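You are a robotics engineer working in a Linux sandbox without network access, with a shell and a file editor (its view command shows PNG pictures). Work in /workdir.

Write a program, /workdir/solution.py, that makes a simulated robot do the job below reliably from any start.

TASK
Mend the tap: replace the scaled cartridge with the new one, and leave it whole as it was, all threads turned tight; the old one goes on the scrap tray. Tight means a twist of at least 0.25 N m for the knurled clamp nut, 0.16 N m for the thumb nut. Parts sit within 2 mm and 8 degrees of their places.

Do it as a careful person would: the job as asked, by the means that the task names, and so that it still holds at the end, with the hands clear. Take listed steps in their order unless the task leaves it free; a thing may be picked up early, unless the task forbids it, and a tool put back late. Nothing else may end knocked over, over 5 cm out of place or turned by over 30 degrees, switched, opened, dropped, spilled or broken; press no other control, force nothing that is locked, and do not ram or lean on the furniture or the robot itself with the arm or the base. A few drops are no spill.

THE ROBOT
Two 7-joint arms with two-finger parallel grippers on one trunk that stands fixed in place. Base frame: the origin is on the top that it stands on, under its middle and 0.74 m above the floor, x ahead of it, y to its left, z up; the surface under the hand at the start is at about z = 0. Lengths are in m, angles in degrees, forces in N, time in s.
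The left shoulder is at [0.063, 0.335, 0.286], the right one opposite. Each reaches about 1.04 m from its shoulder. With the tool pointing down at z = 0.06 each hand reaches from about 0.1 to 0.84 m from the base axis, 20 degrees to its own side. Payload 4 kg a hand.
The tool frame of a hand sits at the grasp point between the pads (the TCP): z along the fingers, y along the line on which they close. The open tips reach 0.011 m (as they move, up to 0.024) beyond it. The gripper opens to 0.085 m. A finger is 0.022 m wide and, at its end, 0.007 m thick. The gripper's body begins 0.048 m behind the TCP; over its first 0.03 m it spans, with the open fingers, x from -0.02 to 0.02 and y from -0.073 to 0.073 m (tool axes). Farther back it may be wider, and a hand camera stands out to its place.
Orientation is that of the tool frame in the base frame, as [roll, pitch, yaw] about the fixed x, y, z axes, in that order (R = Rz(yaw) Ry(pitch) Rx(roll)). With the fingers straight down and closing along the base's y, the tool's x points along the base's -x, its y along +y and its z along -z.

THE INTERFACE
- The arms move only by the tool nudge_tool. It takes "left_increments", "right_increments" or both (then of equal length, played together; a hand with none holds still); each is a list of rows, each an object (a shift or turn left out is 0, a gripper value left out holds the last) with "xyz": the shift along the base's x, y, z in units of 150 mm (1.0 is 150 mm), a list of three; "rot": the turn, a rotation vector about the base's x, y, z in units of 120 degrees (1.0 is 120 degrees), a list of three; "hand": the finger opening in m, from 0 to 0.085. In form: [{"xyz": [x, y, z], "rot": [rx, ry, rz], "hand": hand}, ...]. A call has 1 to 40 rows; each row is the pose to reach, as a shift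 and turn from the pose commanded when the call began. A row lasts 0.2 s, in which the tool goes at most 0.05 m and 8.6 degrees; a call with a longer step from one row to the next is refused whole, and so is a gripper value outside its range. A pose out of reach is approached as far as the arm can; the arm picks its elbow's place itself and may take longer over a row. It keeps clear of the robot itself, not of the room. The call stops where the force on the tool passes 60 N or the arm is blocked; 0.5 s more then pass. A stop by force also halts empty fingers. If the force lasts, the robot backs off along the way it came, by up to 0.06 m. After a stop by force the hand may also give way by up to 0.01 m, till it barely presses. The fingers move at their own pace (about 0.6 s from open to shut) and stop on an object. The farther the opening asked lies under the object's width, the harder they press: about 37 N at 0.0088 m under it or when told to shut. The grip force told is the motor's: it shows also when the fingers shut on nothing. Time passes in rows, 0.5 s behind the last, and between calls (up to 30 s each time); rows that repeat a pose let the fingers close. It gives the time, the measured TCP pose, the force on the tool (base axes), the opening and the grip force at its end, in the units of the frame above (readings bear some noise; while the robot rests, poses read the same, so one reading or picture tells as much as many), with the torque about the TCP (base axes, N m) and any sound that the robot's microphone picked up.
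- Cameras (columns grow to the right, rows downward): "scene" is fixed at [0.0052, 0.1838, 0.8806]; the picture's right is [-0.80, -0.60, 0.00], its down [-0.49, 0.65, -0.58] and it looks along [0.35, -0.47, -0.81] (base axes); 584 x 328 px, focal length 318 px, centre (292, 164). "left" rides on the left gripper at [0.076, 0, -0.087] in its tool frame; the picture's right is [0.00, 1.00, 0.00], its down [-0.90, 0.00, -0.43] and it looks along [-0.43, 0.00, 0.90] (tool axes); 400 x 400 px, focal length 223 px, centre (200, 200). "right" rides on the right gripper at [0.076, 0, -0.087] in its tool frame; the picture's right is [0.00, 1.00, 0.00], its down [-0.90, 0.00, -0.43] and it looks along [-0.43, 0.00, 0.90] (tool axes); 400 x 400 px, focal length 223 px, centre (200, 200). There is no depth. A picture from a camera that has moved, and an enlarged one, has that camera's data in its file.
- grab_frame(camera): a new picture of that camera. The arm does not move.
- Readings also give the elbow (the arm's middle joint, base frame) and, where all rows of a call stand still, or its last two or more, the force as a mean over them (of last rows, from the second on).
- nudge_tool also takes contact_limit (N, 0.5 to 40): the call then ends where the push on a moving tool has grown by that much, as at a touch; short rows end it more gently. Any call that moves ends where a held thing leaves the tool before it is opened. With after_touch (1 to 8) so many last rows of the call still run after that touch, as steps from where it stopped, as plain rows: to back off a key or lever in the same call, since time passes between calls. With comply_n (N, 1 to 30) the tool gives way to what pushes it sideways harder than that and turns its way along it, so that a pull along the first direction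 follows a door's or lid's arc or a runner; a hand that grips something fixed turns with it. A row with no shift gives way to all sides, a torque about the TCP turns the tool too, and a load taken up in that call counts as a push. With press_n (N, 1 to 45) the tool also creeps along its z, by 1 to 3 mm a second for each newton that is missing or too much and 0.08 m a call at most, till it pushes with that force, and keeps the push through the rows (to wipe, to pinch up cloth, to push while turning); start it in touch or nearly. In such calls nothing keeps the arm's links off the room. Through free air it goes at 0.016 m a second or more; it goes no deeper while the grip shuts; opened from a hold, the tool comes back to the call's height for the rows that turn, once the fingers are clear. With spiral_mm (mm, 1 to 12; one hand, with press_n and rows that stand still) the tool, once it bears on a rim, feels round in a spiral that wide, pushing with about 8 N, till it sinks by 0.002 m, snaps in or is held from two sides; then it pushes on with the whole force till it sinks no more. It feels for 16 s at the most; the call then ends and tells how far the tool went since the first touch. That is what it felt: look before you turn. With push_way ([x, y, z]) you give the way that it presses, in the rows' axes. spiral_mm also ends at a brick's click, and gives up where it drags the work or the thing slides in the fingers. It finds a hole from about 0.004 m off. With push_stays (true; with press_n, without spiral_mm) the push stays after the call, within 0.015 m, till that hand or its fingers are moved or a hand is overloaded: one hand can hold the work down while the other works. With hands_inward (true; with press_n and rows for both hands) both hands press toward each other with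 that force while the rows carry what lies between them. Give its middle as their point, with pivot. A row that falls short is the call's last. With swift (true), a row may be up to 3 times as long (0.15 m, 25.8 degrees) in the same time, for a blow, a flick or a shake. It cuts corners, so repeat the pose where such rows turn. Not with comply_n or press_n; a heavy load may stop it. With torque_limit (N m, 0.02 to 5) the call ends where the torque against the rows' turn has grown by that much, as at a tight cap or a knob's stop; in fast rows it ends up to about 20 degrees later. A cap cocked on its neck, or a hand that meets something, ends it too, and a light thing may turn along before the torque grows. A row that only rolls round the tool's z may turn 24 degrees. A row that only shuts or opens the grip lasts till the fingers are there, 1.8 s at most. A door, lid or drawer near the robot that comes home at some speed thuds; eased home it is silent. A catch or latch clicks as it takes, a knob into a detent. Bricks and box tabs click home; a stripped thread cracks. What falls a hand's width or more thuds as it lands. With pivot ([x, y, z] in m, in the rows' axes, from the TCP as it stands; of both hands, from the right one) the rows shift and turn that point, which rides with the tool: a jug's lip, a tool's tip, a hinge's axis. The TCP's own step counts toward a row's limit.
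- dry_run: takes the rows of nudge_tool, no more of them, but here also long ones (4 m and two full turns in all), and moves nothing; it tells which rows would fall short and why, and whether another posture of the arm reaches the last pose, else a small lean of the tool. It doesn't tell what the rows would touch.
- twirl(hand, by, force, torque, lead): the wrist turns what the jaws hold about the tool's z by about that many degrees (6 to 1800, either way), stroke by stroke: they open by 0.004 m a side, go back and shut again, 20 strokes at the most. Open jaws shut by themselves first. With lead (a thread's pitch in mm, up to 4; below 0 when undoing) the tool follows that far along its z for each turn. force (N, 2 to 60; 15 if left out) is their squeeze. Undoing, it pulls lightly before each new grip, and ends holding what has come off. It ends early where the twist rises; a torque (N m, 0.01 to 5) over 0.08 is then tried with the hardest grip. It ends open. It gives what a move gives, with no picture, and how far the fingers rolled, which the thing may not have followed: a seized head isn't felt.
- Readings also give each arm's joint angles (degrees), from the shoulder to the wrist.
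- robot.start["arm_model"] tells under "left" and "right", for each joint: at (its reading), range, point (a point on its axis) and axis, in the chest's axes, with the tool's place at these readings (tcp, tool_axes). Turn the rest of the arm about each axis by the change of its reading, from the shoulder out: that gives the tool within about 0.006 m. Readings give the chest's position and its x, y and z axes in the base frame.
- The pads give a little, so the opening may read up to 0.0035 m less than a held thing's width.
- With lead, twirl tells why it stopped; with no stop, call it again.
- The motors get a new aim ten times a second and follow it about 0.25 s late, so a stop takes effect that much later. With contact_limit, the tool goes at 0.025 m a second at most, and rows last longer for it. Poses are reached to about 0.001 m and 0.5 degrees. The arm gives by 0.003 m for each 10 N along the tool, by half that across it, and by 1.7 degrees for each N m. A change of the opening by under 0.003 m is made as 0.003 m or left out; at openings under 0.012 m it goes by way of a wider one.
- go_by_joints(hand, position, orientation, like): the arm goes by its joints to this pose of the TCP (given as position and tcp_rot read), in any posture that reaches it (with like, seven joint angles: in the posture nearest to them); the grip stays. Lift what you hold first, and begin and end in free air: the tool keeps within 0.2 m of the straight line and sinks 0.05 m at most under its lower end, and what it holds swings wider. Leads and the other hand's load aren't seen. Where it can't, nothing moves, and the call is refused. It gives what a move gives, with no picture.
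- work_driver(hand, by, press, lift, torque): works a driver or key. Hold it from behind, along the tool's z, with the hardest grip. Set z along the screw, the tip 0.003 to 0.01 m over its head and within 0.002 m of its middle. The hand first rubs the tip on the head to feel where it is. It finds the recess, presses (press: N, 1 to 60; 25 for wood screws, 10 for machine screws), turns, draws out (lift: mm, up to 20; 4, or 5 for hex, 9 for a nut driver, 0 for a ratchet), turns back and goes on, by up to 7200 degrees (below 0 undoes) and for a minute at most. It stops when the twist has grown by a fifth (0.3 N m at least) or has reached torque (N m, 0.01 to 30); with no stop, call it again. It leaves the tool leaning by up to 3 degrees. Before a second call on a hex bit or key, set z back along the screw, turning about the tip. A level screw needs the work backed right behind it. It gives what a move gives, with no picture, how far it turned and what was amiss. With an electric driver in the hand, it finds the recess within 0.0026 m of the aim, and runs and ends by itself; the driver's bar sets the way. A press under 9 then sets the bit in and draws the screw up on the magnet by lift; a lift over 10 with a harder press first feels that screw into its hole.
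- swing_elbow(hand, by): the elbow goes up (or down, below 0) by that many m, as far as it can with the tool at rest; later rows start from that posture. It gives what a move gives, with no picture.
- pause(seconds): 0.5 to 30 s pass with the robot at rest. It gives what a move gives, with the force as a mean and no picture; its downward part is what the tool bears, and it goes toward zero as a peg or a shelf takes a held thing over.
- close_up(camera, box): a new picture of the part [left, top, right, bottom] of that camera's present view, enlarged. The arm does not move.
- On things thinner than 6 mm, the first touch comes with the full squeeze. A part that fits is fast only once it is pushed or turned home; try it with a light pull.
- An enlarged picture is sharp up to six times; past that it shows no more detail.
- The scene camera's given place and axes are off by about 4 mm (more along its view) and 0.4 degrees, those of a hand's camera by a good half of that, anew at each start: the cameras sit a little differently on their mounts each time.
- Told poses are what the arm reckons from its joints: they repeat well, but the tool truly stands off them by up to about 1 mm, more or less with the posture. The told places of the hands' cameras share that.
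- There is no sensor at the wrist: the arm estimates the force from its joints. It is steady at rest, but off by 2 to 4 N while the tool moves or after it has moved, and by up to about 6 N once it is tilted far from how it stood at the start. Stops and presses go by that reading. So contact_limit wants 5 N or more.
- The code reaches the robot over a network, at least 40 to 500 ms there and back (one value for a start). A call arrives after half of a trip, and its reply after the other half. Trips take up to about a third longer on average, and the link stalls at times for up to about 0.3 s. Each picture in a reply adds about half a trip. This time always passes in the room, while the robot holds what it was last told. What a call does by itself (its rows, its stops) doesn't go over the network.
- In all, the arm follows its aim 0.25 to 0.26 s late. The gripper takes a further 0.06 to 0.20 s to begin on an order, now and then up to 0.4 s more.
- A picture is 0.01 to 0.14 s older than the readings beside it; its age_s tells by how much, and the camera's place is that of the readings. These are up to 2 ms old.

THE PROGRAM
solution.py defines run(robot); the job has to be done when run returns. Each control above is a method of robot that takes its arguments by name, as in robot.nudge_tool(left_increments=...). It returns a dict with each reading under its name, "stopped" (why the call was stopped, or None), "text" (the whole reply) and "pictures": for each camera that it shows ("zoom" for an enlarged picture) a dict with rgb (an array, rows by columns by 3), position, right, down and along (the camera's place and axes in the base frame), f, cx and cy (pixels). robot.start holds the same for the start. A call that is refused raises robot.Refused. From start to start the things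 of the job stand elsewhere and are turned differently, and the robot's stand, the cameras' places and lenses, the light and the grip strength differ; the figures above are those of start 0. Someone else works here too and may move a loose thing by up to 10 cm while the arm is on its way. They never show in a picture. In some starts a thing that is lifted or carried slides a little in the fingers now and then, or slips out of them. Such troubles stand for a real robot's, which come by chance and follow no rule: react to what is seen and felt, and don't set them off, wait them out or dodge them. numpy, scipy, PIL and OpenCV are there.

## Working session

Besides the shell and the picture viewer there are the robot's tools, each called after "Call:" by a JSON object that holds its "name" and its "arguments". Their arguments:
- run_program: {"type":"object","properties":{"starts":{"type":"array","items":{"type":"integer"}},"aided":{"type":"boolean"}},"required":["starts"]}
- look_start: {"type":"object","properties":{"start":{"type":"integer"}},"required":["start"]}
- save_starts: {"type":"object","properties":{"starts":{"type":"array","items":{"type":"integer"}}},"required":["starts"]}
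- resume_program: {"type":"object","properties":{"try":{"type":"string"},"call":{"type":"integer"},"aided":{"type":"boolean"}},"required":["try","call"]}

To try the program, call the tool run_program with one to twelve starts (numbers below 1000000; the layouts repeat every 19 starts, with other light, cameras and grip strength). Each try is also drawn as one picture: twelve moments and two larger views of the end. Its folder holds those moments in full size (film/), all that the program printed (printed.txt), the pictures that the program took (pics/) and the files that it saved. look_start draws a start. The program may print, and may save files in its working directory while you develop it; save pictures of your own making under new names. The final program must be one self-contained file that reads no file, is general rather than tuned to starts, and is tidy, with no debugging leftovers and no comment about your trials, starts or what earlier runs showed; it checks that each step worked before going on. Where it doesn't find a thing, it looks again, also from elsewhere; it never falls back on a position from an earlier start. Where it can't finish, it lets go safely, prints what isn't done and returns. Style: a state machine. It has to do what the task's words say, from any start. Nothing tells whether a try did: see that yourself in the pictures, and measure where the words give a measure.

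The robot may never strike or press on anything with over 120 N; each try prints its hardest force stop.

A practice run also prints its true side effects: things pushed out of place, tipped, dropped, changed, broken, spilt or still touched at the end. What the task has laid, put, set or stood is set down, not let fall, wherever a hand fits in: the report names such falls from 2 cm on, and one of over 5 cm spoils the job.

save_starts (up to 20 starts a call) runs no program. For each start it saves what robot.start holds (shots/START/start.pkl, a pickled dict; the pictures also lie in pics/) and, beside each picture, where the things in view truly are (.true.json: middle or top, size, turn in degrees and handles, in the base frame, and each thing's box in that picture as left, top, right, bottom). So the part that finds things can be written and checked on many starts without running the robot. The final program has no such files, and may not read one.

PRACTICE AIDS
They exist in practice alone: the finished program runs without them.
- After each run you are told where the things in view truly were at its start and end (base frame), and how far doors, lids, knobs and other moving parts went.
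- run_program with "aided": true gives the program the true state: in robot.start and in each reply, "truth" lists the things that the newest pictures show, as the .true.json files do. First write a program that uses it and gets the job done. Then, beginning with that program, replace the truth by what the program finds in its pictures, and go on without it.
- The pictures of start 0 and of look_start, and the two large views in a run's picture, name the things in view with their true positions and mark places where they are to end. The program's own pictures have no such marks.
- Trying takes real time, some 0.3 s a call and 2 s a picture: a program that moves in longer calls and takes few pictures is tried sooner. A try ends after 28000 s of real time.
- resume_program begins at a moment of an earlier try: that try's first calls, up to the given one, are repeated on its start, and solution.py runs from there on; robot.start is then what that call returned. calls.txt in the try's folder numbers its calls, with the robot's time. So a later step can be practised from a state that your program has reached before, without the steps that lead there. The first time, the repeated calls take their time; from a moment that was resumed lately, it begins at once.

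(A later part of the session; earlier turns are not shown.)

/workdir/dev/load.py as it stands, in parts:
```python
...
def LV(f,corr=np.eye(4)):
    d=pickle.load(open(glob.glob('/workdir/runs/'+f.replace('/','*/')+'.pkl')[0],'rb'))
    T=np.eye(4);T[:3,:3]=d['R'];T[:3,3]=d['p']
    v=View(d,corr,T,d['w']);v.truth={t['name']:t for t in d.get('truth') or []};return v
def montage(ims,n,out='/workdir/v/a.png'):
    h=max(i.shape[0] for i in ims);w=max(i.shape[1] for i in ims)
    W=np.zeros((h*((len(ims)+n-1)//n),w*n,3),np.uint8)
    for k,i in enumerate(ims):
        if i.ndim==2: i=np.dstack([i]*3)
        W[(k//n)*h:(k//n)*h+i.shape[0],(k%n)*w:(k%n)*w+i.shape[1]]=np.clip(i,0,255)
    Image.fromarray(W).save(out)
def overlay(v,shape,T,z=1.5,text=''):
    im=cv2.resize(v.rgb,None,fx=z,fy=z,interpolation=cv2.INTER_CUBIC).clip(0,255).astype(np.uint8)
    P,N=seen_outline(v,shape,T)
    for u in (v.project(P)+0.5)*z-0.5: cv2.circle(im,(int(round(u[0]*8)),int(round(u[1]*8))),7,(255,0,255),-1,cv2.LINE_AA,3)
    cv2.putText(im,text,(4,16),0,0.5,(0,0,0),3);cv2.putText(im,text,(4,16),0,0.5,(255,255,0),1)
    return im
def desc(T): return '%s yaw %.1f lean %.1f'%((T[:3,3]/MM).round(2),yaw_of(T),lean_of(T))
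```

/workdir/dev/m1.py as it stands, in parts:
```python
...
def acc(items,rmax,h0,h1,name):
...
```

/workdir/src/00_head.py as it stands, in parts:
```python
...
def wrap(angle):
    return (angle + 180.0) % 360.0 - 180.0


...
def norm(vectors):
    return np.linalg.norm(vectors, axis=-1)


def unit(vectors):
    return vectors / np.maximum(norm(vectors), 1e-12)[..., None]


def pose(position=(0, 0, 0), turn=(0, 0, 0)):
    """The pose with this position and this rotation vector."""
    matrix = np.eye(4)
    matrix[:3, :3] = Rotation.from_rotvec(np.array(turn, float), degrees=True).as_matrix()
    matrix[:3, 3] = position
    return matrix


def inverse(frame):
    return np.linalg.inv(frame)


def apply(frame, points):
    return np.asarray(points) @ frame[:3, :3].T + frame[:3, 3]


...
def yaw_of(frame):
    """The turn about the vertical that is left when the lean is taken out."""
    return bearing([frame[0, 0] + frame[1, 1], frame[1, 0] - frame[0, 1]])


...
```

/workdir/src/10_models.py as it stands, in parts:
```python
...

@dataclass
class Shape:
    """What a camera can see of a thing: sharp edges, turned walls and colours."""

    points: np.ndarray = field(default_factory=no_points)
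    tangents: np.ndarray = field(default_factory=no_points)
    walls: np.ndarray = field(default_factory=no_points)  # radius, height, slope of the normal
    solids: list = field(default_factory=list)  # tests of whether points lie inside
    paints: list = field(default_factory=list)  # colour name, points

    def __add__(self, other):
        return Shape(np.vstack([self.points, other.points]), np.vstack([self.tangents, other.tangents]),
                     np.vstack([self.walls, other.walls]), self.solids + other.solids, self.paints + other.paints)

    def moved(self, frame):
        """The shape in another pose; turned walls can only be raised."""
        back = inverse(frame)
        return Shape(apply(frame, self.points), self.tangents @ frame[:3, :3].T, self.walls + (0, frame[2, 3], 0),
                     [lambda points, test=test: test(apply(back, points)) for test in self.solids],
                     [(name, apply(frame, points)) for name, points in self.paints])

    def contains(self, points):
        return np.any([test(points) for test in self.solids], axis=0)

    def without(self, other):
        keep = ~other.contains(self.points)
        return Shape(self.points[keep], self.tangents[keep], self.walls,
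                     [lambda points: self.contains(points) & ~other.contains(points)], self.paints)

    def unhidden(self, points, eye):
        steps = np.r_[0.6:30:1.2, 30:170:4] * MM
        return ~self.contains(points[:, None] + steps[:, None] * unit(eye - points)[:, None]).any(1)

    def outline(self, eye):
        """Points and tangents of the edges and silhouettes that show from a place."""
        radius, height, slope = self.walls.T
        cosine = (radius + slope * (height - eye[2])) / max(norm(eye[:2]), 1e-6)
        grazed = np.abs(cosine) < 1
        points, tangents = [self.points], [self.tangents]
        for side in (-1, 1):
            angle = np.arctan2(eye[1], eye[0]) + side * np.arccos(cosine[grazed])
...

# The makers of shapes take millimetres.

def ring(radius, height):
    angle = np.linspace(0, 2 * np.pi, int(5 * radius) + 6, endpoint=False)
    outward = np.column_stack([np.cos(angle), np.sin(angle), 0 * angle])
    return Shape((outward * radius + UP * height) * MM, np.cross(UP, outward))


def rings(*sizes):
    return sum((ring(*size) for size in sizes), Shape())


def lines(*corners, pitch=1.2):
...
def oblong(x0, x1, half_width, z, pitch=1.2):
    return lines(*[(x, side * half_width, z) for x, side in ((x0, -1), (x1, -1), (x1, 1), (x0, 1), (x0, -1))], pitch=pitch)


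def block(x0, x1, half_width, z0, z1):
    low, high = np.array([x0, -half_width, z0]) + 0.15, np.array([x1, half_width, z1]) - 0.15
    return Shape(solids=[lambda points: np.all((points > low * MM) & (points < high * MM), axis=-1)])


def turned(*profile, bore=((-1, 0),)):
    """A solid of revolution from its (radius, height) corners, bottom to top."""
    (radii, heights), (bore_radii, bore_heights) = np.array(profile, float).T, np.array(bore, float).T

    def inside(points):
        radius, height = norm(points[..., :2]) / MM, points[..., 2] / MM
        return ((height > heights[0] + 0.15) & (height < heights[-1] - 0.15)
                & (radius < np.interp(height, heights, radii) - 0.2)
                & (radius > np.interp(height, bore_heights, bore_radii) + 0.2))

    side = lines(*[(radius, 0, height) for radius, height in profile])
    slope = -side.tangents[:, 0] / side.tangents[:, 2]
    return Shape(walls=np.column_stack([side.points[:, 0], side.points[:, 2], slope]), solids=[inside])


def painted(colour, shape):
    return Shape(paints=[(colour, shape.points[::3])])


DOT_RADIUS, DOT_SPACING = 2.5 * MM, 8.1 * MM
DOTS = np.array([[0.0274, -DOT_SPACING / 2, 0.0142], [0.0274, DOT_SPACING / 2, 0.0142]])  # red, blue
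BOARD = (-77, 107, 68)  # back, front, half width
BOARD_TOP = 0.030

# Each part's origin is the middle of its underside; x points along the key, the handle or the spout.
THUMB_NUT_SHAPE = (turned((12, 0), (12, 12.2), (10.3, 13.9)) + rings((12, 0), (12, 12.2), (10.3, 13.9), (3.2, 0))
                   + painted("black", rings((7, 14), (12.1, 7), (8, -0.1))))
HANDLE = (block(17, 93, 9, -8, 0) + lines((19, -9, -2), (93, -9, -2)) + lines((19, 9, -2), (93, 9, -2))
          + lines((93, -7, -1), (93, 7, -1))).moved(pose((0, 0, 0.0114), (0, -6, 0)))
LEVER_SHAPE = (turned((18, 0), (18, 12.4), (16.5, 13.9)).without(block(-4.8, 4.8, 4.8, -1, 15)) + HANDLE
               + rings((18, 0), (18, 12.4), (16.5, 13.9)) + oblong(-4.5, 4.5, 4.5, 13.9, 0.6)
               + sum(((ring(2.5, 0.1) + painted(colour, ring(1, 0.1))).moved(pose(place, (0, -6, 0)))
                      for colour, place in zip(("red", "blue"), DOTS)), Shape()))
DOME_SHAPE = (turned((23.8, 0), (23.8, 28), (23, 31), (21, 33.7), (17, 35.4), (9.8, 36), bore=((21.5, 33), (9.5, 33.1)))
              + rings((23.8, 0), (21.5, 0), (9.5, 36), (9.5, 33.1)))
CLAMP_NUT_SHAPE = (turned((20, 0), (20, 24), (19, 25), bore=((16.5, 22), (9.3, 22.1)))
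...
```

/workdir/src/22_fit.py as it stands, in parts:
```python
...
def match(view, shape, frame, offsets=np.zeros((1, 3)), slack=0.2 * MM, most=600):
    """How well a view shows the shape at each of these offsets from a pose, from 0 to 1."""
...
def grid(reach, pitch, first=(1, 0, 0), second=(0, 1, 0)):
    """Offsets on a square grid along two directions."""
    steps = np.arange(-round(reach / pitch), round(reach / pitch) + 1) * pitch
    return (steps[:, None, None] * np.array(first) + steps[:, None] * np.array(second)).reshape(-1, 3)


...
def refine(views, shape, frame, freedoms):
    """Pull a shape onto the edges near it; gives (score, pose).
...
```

View /workdir/v/a.png

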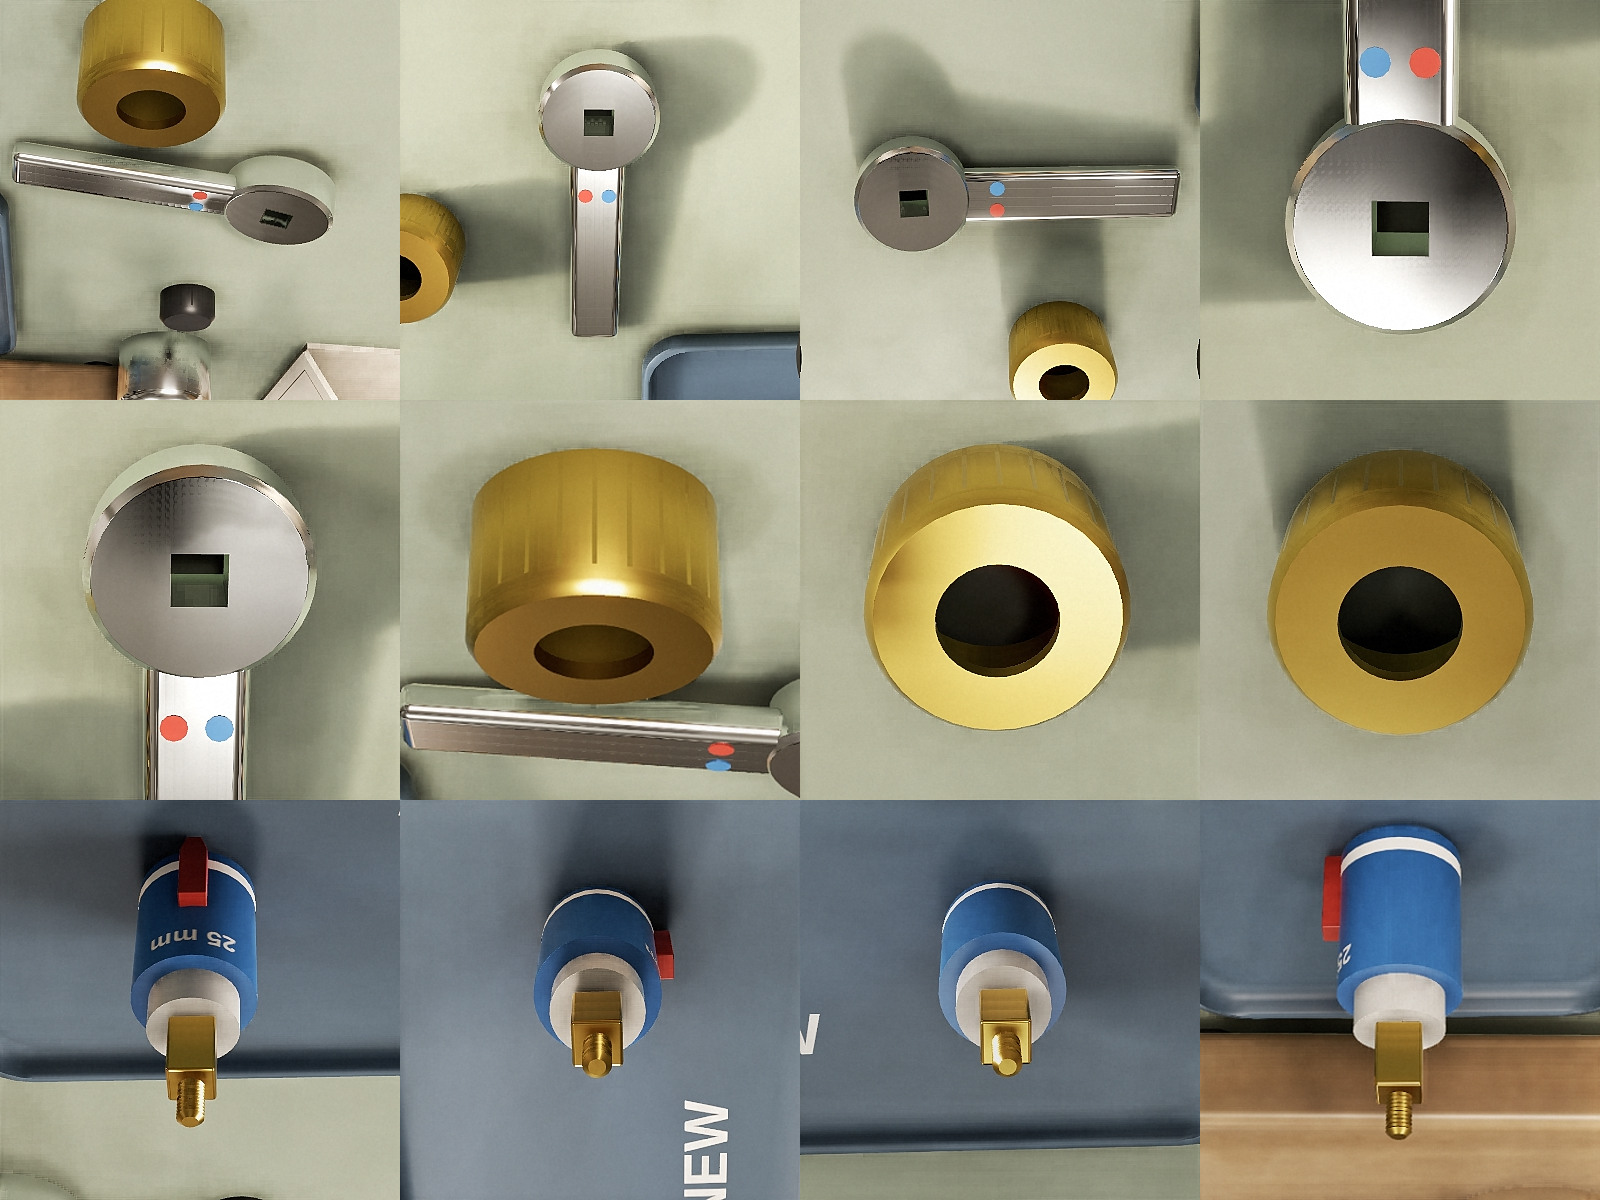

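```bash
cd /workdir && cat > dev/m2.py <<'EOF'
exec(open('/workdir/dev/m1.py').read().split("ims=[]")[0])
ims=[]
def go(fs,shape,p,yaw=180,tilt=0,fr=SLIDE_AND_TURN,show=(0,)):
    V=[LV('015/'+f,C) for f in fs]
    s,T=fit(V,shape,[pose(p,UP*yaw)@pose(turn=(0,tilt,0))],grid(0.004,0.001),fr);print(fs[0],round(s,2),desc(T))
    for v in V:
        s1,T1=refine([v],shape,T,fr);print('    ',round(s1,2),((T1-T)[:3,3]/MM).round(2),round(wrap(yaw_of(T1)-yaw_of(T)),1))
    for k in show: ims.append(overlay(V[k],shape,T,1.3))
    return [(v,T) for v in V]
N=lambda s,n:[s+str(k) for k in range(n)]
a=go(N('thumb',4),THUMB_NUT_SHAPE,(.4,.02,0),fr=SLIDE,show=(3,));acc(a,14,-2,17,'thumb')
print({k:(t.get('middle') or t.get('top'),t.get('size')) for k,t in a[0][0].truth.items()})
a=go(N('dome',5),DOME_SHAPE,(.4,-.05,0),fr=SLIDE,show=(3,0));acc(a,26,-2,39,'dome')
a=go(N('clamp',4),CLAMP_NUT_SHAPE,(.36,.198,0),fr=SLIDE);acc(a,22,-2,28,'clamp')
a=go(N('new',4),NEW_CARTRIDGE_SHAPE,(.2675,.008,0.004),182,show=(0,3));acc(a,14,-2,68,'new')
a=go(N('seat',4),BODY_SHAPE,(.308,-.139,0),show=(0,3));acc(a,26,90,120,'seat')
a=go(N('lever',4)+N('hub',2),LEVER_SHAPE,(.42,.129,0.003),tilt=10,fr=FREE,show=(0,2,4,5));acc(a,22,-2,18,'lever')
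montage(ims,4)
EOF
python dev/m2.py
```

```text
thumb0 0.34 [400.12  19.55   0.  ] yaw 180.0 lean 0.0
     0.6 [-0.51  0.11  0.  ] 0.0
     0.54 [ 0.05 -0.15  0.  ] 0.0
     0.63 [0.43 0.45 0.  ] 0.0
     0.54 [-0.07  2.48  0.  ] 0.0
thumb [(0.46, 10.5, 13.6), (0.33, 12.6, 9.4), (0.32, 12.0, -1.4), (0.2, 13.9, 6.2), (0.15, 13.5, 3.8)]
{'new cartridge': (None, [0.025, 0.028, 0.064]), 'tap lever': (None, [0.036, 0.111, 0.021]), 'knurled clamp nut': (None, [0.041, 0.039, 0.025]), 'dome cover': (None, [0.048, 0.046, 0.036]), 'thumb nut': (None, [0.025, 0.024, 0.014]), 'scaled cartridge': (None, [0.025, 0.028, 0.064]), 'scrap tray': (None, [0.13, 0.1, 0.028]), 'blue spares tray': (None, [0.16, 0.11, 0.011]), 'spare mixer tap': (None, [0.136, 0.185, 0.116]), 'folded blue t-shirt': (None, [0.18, 0.199, 0.02]), 'mixer tap leaflet': (None, [0.42, 0.193, 0.265]), 'folded grey t-shirt': (None, [0.18, 0.199, 0.02])}
dome0 0.38 [399.95 -50.     0.  ] yaw 180.0 lean 0.0
     0.37 [ 0.27 -0.67  0.  ] 0.0
     0.49 [-0.16 -0.21  0.  ] 0.0
     0.37 [0.5  0.43 0.  ] 0.0
     0.28 [-0.13 -0.06  0.  ] 0.0
     0.68 [0.17 0.09 0.  ] 0.0
dome [(0.54, 9.7, 35.0), (0.43, 21.8, 30.8), (0.43, 21.6, 32.2), (0.35, 23.3, 29.0), (0.35, 20.5, 34.2), (0.34, 23.6, 26.6), (0.31, 23.7, 25.0), (0.31, 9.8, 30.8), (0.3, 24.0, 3.0), (0.29, 23.9, 23.0)]
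clamp0 0.59 [359.94 198.7    0.  ] yaw 180.0 lean 0.0
     0.73 [-0.24  0.76  0.  ] 0.0
     0.73 [0.15 0.13 0.  ] 0.0
     0.67 [-0.12 -0.2   0.  ] 0.0
     0.71 [ 0.23 -0.12  0.  ] 0.0
clamp [(0.7, 9.4, 24.6), (0.67, 18.7, 24.6), (0.43, 20.3, 21.8), (0.36, 20.1, -0.4), (0.33, 8.9, 23.2), (0.29, 9.4, 21.6), (0.18, 10.2, 19.8), (0.17, 11.4, 20.4), (0.16, 20.2, 25.6), (0.16, 13.5, 6.8)]
new0 0.51 [268.49   7.98   4.  ] yaw -176.7 lean 0.0
     0.56 [-0.6 -0.   0. ] -1.3
     0.54 [-0.01 -0.05  0.  ] -0.9
     0.62 [-0.07 -0.05  0.  ] 0.6
     0.52 [0.22 0.59 0.  ] -2.8
new [(0.51, 12.4, 33.4), (0.49, 9.0, 41.6), (0.41, 12.4, 6.6), (0.41, 12.4, 3.6), (0.41, 8.9, 33.4), (0.39, 2.5, 62.8), (0.36, 1.5, 63.8), (0.29, 12.2, 0.6), (0.29, 4.4, 40.8), (0.27, 4.5, 55.4)]
seat0 0.36 [ 308.82 -139.15    0.  ] yaw -178.8 lean 0.0
     0.39 [ 0.18 -0.13  0.  ] 0.2
     0.4 [-0.35  0.38  0.  ] -3.1
     0.41 [-0.35 -0.16  0.  ] -0.4
     0.4 [-0.2  -0.69  0.  ] -3.3
seat [(0.57, 13.5, 116.0), (0.53, 15.7, 116.0), (0.52, 23.4, 102.0), (0.45, 12.9, 114.4), (0.39, 16.4, 114.0), (0.34, 16.7, 112.8), (0.32, 14.2, 118.2), (0.31, 14.9, 113.0), (0.31, 12.3, 102.4), (0.29, 14.4, 111.2)]
lever0 0.35 [415.38 128.78   2.73] yaw 179.5 lean 10.3
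     0.58 [-0.89  3.83  2.06] 1.7
     0.46 [-0.16  0.35  1.04] 0.3
     0.42 [-0.34  0.91  1.32] 0.1
     0.41 [ 2.28 -0.29 -1.31] 0.2
     0.45 [1.34 0.14 0.29] 0.4
     0.44 [-1.41  0.15 -1.97] -0.1
lever [(0.61, 17.9, 14.2), (0.49, 19.4, 12.0), (0.36, 5.0, 13.8), (0.27, 19.6, 1.6), (0.24, 20.8, 7.0), (0.22, 18.7, -1.6), (0.21, 4.2, 16.2), (0.17, 5.1, 7.8), (0.16, 21.9, 4.2), (0.16, 5.1, 5.6)]
```

View /workdir/v/a.png

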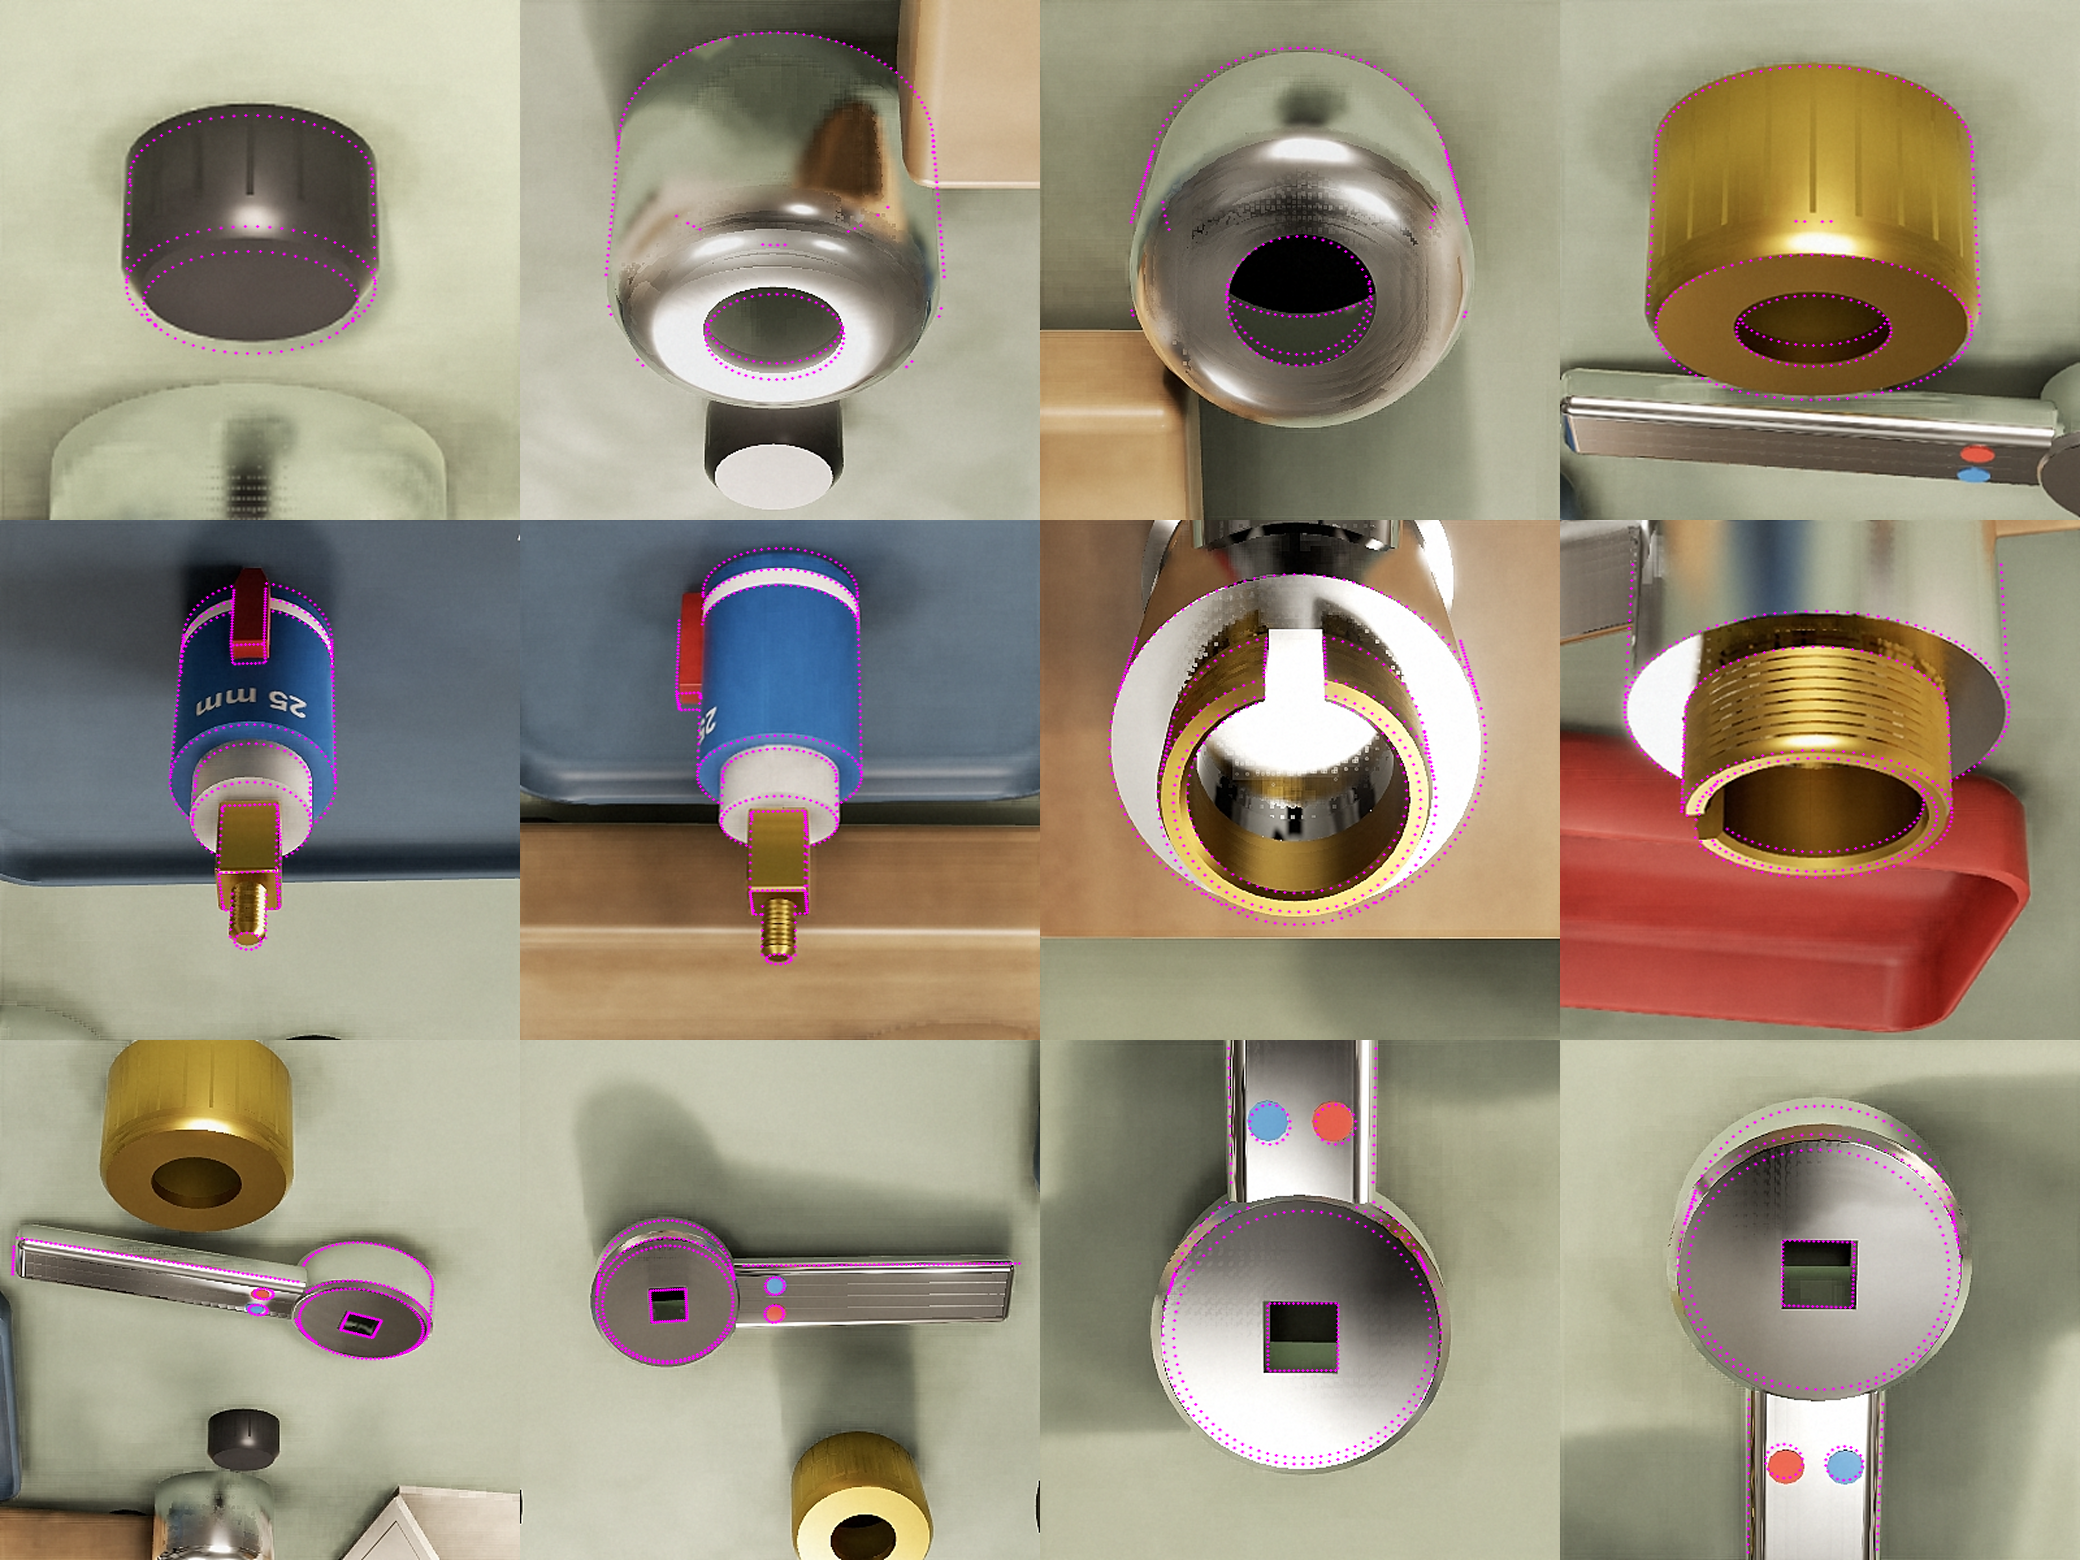

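```bash
cd /workdir && python - <<'EOF'
import re
s=open('src/10_models.py').read()
a=s.index('@dataclass\nclass Shape'); b=s.index('# The makers of shapes')
s=s[:a]+'''@dataclass
class Shape:
    """What a camera can see of a thing: sharp edges, silhouettes and colours."""

    points: np.ndarray = field(default_factory=no_points)
    tangents: np.ndarray = field(default_factory=no_points)
    silhouettes: list = field(default_factory=list)  # each gives points and tangents for an eye
    solids: list = field(default_factory=list)  # each tells which points lie inside
    paints: list = field(default_factory=list)  # colour name, points

    def __add__(self, other):
        return Shape(np.vstack([self.points, other.points]), np.vstack([self.tangents, other.tangents]),
                     self.silhouettes + other.silhouettes, self.solids + other.solids, self.paints + other.paints)

    def moved(self, frame):
        back = inverse(frame)

        def carried(points, tangents):
            return apply(frame, points), tangents @ frame[:3, :3].T

        return Shape(*carried(self.points, self.tangents),
                     [lambda eye, rim=rim: carried(*rim(apply(back, eye))) for rim in self.silhouettes],
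                     [lambda points, test=test: test(apply(back, points)) for test in self.solids],
                     [(name, apply(frame, points)) for name, points in self.paints])

    def contains(self, points):
        return np.any([test(points) for test in self.solids], axis=0)

    def without(self, other):
        keep = ~other.contains(self.points)
        return Shape(self.points[keep], self.tangents[keep], self.silhouettes,
                     [lambda points: self.contains(points) & ~other.contains(points)], self.paints)

    def unhidden(self, points, eye):
        steps = np.r_[0.6:44:1.3, 44:150:5] * MM
        return ~self.contains(points[:, None] + steps[:, None] * unit(eye - points)[:, None]).any(1)

    def outline(self, eye):
        """Points and tangents of the edges and silhouettes that show from a place."""
        points, tangents = map(np.vstack, zip((self.points, self.tangents), *(rim(eye) for rim in self.silhouettes)))
        seen = self.unhidden(points, eye)
        return points[seen], tangents[seen]


def spokes(angles):
    return np.column_stack([np.cos(angles), np.sin(angles), np.zeros(len(angles))])


'''+s[b:]
a=s.index('def ring('); b=s.index('def rings(')
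s=s[:a]+'''def ring(radius, height):
    outward = spokes(np.linspace(0, 2 * np.pi, int(5 * radius) + 6, endpoint=False))
    return Shape((outward * radius + UP * height) * MM, np.cross(UP, outward))


'''+s[b:]
a=s.index('def turned('); b=s.index('def painted(')
s=s[:a]+'''def turned(*profile, bore=((-1, 0),)):
    """A solid of revolution from its (radius, height) corners, of which the first two make an upright wall."""
    (radii, heights), (bore_radii, bore_heights) = np.array(profile, float).T, np.array(bore, float).T
    levels = np.arange(heights[0] + 0.6, heights[1], 1.2)[:, None, None] * UP

    def inside(points):
        radius, height = np.hypot(points[..., 0], points[..., 1]) / MM, points[..., 2] / MM
        return ((height > heights[0] + 0.15) & (height < heights[-1] - 0.15)
                & (radius < np.interp(height, heights, radii) - 0.2)
                & (radius > np.interp(height, bore_heights, bore_radii) + 0.2))

    def flanks(eye):
        spread = np.arccos(min(radii[0] * MM / max(norm(eye[:2]), 1e-6), 1))
        points = (spokes(np.arctan2(eye[1], eye[0]) + [-spread, spread]) * radii[0] + levels).reshape(-1, 3)
        return points * MM, np.tile(UP, (len(points), 1))

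    return Shape(silhouettes=[flanks], solids=[inside])


def shoulder(radius, height, rounding):
    """The silhouette of a rounded top edge whose centre of curvature runs on a ring."""
    core = ring(radius, height)
    outward = np.cross(core.tangents, UP)

    def horizon(eye):
        away, below = ((core.points - eye) * outward).sum(1), height * MM - eye[2]
        slope = np.arctan2(below, away) + np.arccos(np.maximum(-rounding * MM / np.hypot(away, below), -1))
        points = core.points + rounding * MM * (outward * np.cos(slope)[:, None] + UP * np.sin(slope)[:, None])
        keep = (slope > 0) & (slope < np.pi / 2)
        return points[keep], core.tangents[keep]

    return Shape(silhouettes=[horizon])


'''+s[b:]
open('src/10_models.py','w').write(s)
EOF
cat > dev/m3.py <<'EOF'
exec(open('/workdir/dev/m1.py').read().split("ims=[]")[0])
from multiprocessing import Pool
N=lambda s,n:[s+str(k) for k in range(n)]
def thumb(r,hs,rt): return turned((r,0),(r,hs),(rt,14))+rings((r,0),(rt,14))+shoulder(r-0.1,hs,0.1)
def dome(r,rho,hc,rh,hh,hl):
    return turned((r,0),(r,hc),(r-rho*0.134,hc+rho/2),(r-rho/2,hc+rho*.866),(rh,max(hh,hc+rho*.87)),bore=((21,31),(rh,31.1)))+rings((r,0),(rh,hh),(rh,hl))+shoulder(r-rho,hc,rho)
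def clamp(r,hs,rt,rh,hl): return turned((r,0),(r,hs),(rt,25),bore=((16.5,hl-.1),(rh,hl)))+rings((r,0),(rt,25),(rh,25),(rh,hl))+shoulder(r-0.1,hs,0.1)
def new(r,h,rn,hn,q,hq,kx,kw,kh,b0,b1):
    return (turned((r,1),(r,h))+turned((rn,h),(rn,hn))+turned((2.5,hq),(2.5,63),(1.5,64))+rings((r,1),(r,h),(rn,h),(rn,hn),(1.5,64),(r,b0),(r,b1))
      +block(-q,q,q,hn,hq)+oblong(-q,q,q,hq,.7)+oblong(-q,q,q,hn,.7)+sum((lines((x,y,hn),(x,y,hq)) for x,y in product((-q,q),repeat=2)),Shape())
      +block(12,kx,kw,2,kh)+oblong(12.3,kx,kw,kh,.6)+lines((kx,-kw,6),(kx,-kw,kh),pitch=.7)+lines((kx,kw,6),(kx,kw,kh),pitch=.7))
def seat(r,h,rc,ro,ri,rb,hb,w):
    return ((turned((r,85),(r,h),bore=((13,0),))+turned((rc,h),(rc,114.5),(ro,116),bore=((rb,hb),(ri,116)))+rings((r,h),(ro,116),(ri,116),(rb,hb))).without(block(10,18,w+.2,95,120))
       +lines((16,-w,h),(16,-w,115),(13,-w,116))+lines((16,w,h),(16,w,115),(13,w,116)))
def lever(r,hs,rt,q,dx,dz,L,w,hz,sl):
    H=(block(17,L,w,-8,0)+lines((19,-w,-2),(L,-w,-2))+lines((19,w,-2),(L,w,-2))+lines((L,-7,-1),(L,7,-1))).moved(pose((0,0,hz*MM),(0,-sl,0)))
    return (turned((r,0),(r,hs),(rt,14)).without(block(-q-.3,q+.3,q+.3,-1,15))+H+rings((r,0),(r,hs),(rt,14))+oblong(-q,q,q,14,.6)
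       +sum((ring(2.5,0.1).moved(pose(np.array([dx,y,dz])*MM,(0,-sl,0))) for y in (-4.03,4.03)),Shape()))
J={'thumb':(thumb,[12.3,11.8,10.5],N('thumb',4),(.4,.02,-.0004),180,0,FREE[:3]),
'dome':(dome,[24,9,26.5,9.7,35.5,32],N('dome',5),(.4,-.05,-.0004),180,0,FREE[:2]),
'clamp':(clamp,[20.2,23,18.7,9.4,22],N('clamp',4),(.36,.1987,-.0004),180,0,FREE[:3]),
'new':(new,[12.5,34,9,42,4,55,15.6,2.5,19.5,4,7],N('new',4),(.2685,.008,.0036),183,0,FREE[[0,1,2,5]]),
'seat':(seat,[23.5,102,16.4,15.7,13.5,12.9,114.4,3.5],N('seat',4),(.3088,-.139,0),180,0,FREE[[0,1,2,5]]),
'lever':(lever,[19.5,12,18,4.7,27.3,14.2,92.5,9,11.4,6],N('lever',4)+N('hub',2),(.4154,.1288,.0028),180,10.3,FREE)}
def job(k):
    f,x,fs,p,yaw,tl,fr=J[k];x=np.array(x,float);V=[LV('015/'+n,C) for n in fs]
    T=pose(p,UP*yaw)@pose(turn=(0,tl,0))
    for it in range(3):
        s,T=refine(V,f(*x),T,fr);Ts=[refine([v],f(*x),T,SLIDE)[1] for v in V]
        sc=lambda x:(lambda sh:np.mean([match(v,sh,t,slack=0.1*MM,most=2000)[0] for v,t in zip(V,Ts)]))(f(*x))
        for i in range(len(x)):
            c=[x+np.eye(len(x))[i]*d for d in np.array([0,-1,1,-2,2,-4,4,-3,3])*(0.3,0.15,0.07)[it]]
            x=max(c,key=sc)
    print(k,round(sc(x),3),dict(zip(f.__code__.co_varnames,x.round(2).tolist())),desc(T))
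    return [overlay(V[i],f(*x),Ts[i],1.3) for i in {'thumb':(0,),'dome':(0,3),'clamp':(1,),'new':(0,),'seat':(1,),'lever':(2,4)}[k]]
montage(sum(Pool(6).map(job,list(J)),[]),4)
EOF
nproc; time OMP_NUM_THREADS=1 python dev/m3.py
```

```text
2
thumb 0.651 {'r': 12.37, 'hs': 10.53, 'rt': 10.5} [400.07  19.86  -0.88] yaw 180.0 lean 0.0
clamp 0.777 {'r': 20.13, 'hs': 22.47, 'rt': 18.7, 'rh': 9.4, 'hl': 21.92} [359.86 198.73  -0.39] yaw 180.0 lean 0.0
dome 0.67 {'r': 23.47, 'rho': 9.47, 'hc': 26.8, 'rh': 9.7, 'hh': 35.5, 'hl': 32.44} [400.19 -50.13  -0.4 ] yaw 180.0 lean 0.0
seat 0.749 {'r': 23.35, 'h': 102.0, 'rc': 16.33, 'ro': 15.7, 'ri': 13.57, 'rb': 12.75, 'hb': 114.92, 'w': 3.43} [ 308.74 -139.34   -0.1 ] yaw -179.6 lean 0.0
new 0.697 {'r': 12.5, 'h': 33.85, 'rn': 9.0, 'hn': 41.93, 'q': 4.37, 'hq': 55.45, 'kx': 15.75, 'kw': 2.72, 'kh': 19.28, 'b0': 4.01, 'b1': 7.15} [268.36   7.92   3.65] yaw -177.7 lean 0.0
lever 0.674 {'r': 19.35, 'hs': 12.07, 'rt': 17.93, 'q': 4.77, 'dx': 27.9, 'dz': 14.2, 'L': 91.6, 'w': 8.92, 'hz': 11.54, 'sl': 6.0} [415.29 129.49   2.71] yaw -179.7 lean 9.8
real	0m14.676s
user	0m25.144s
sys	0m0.629s
```

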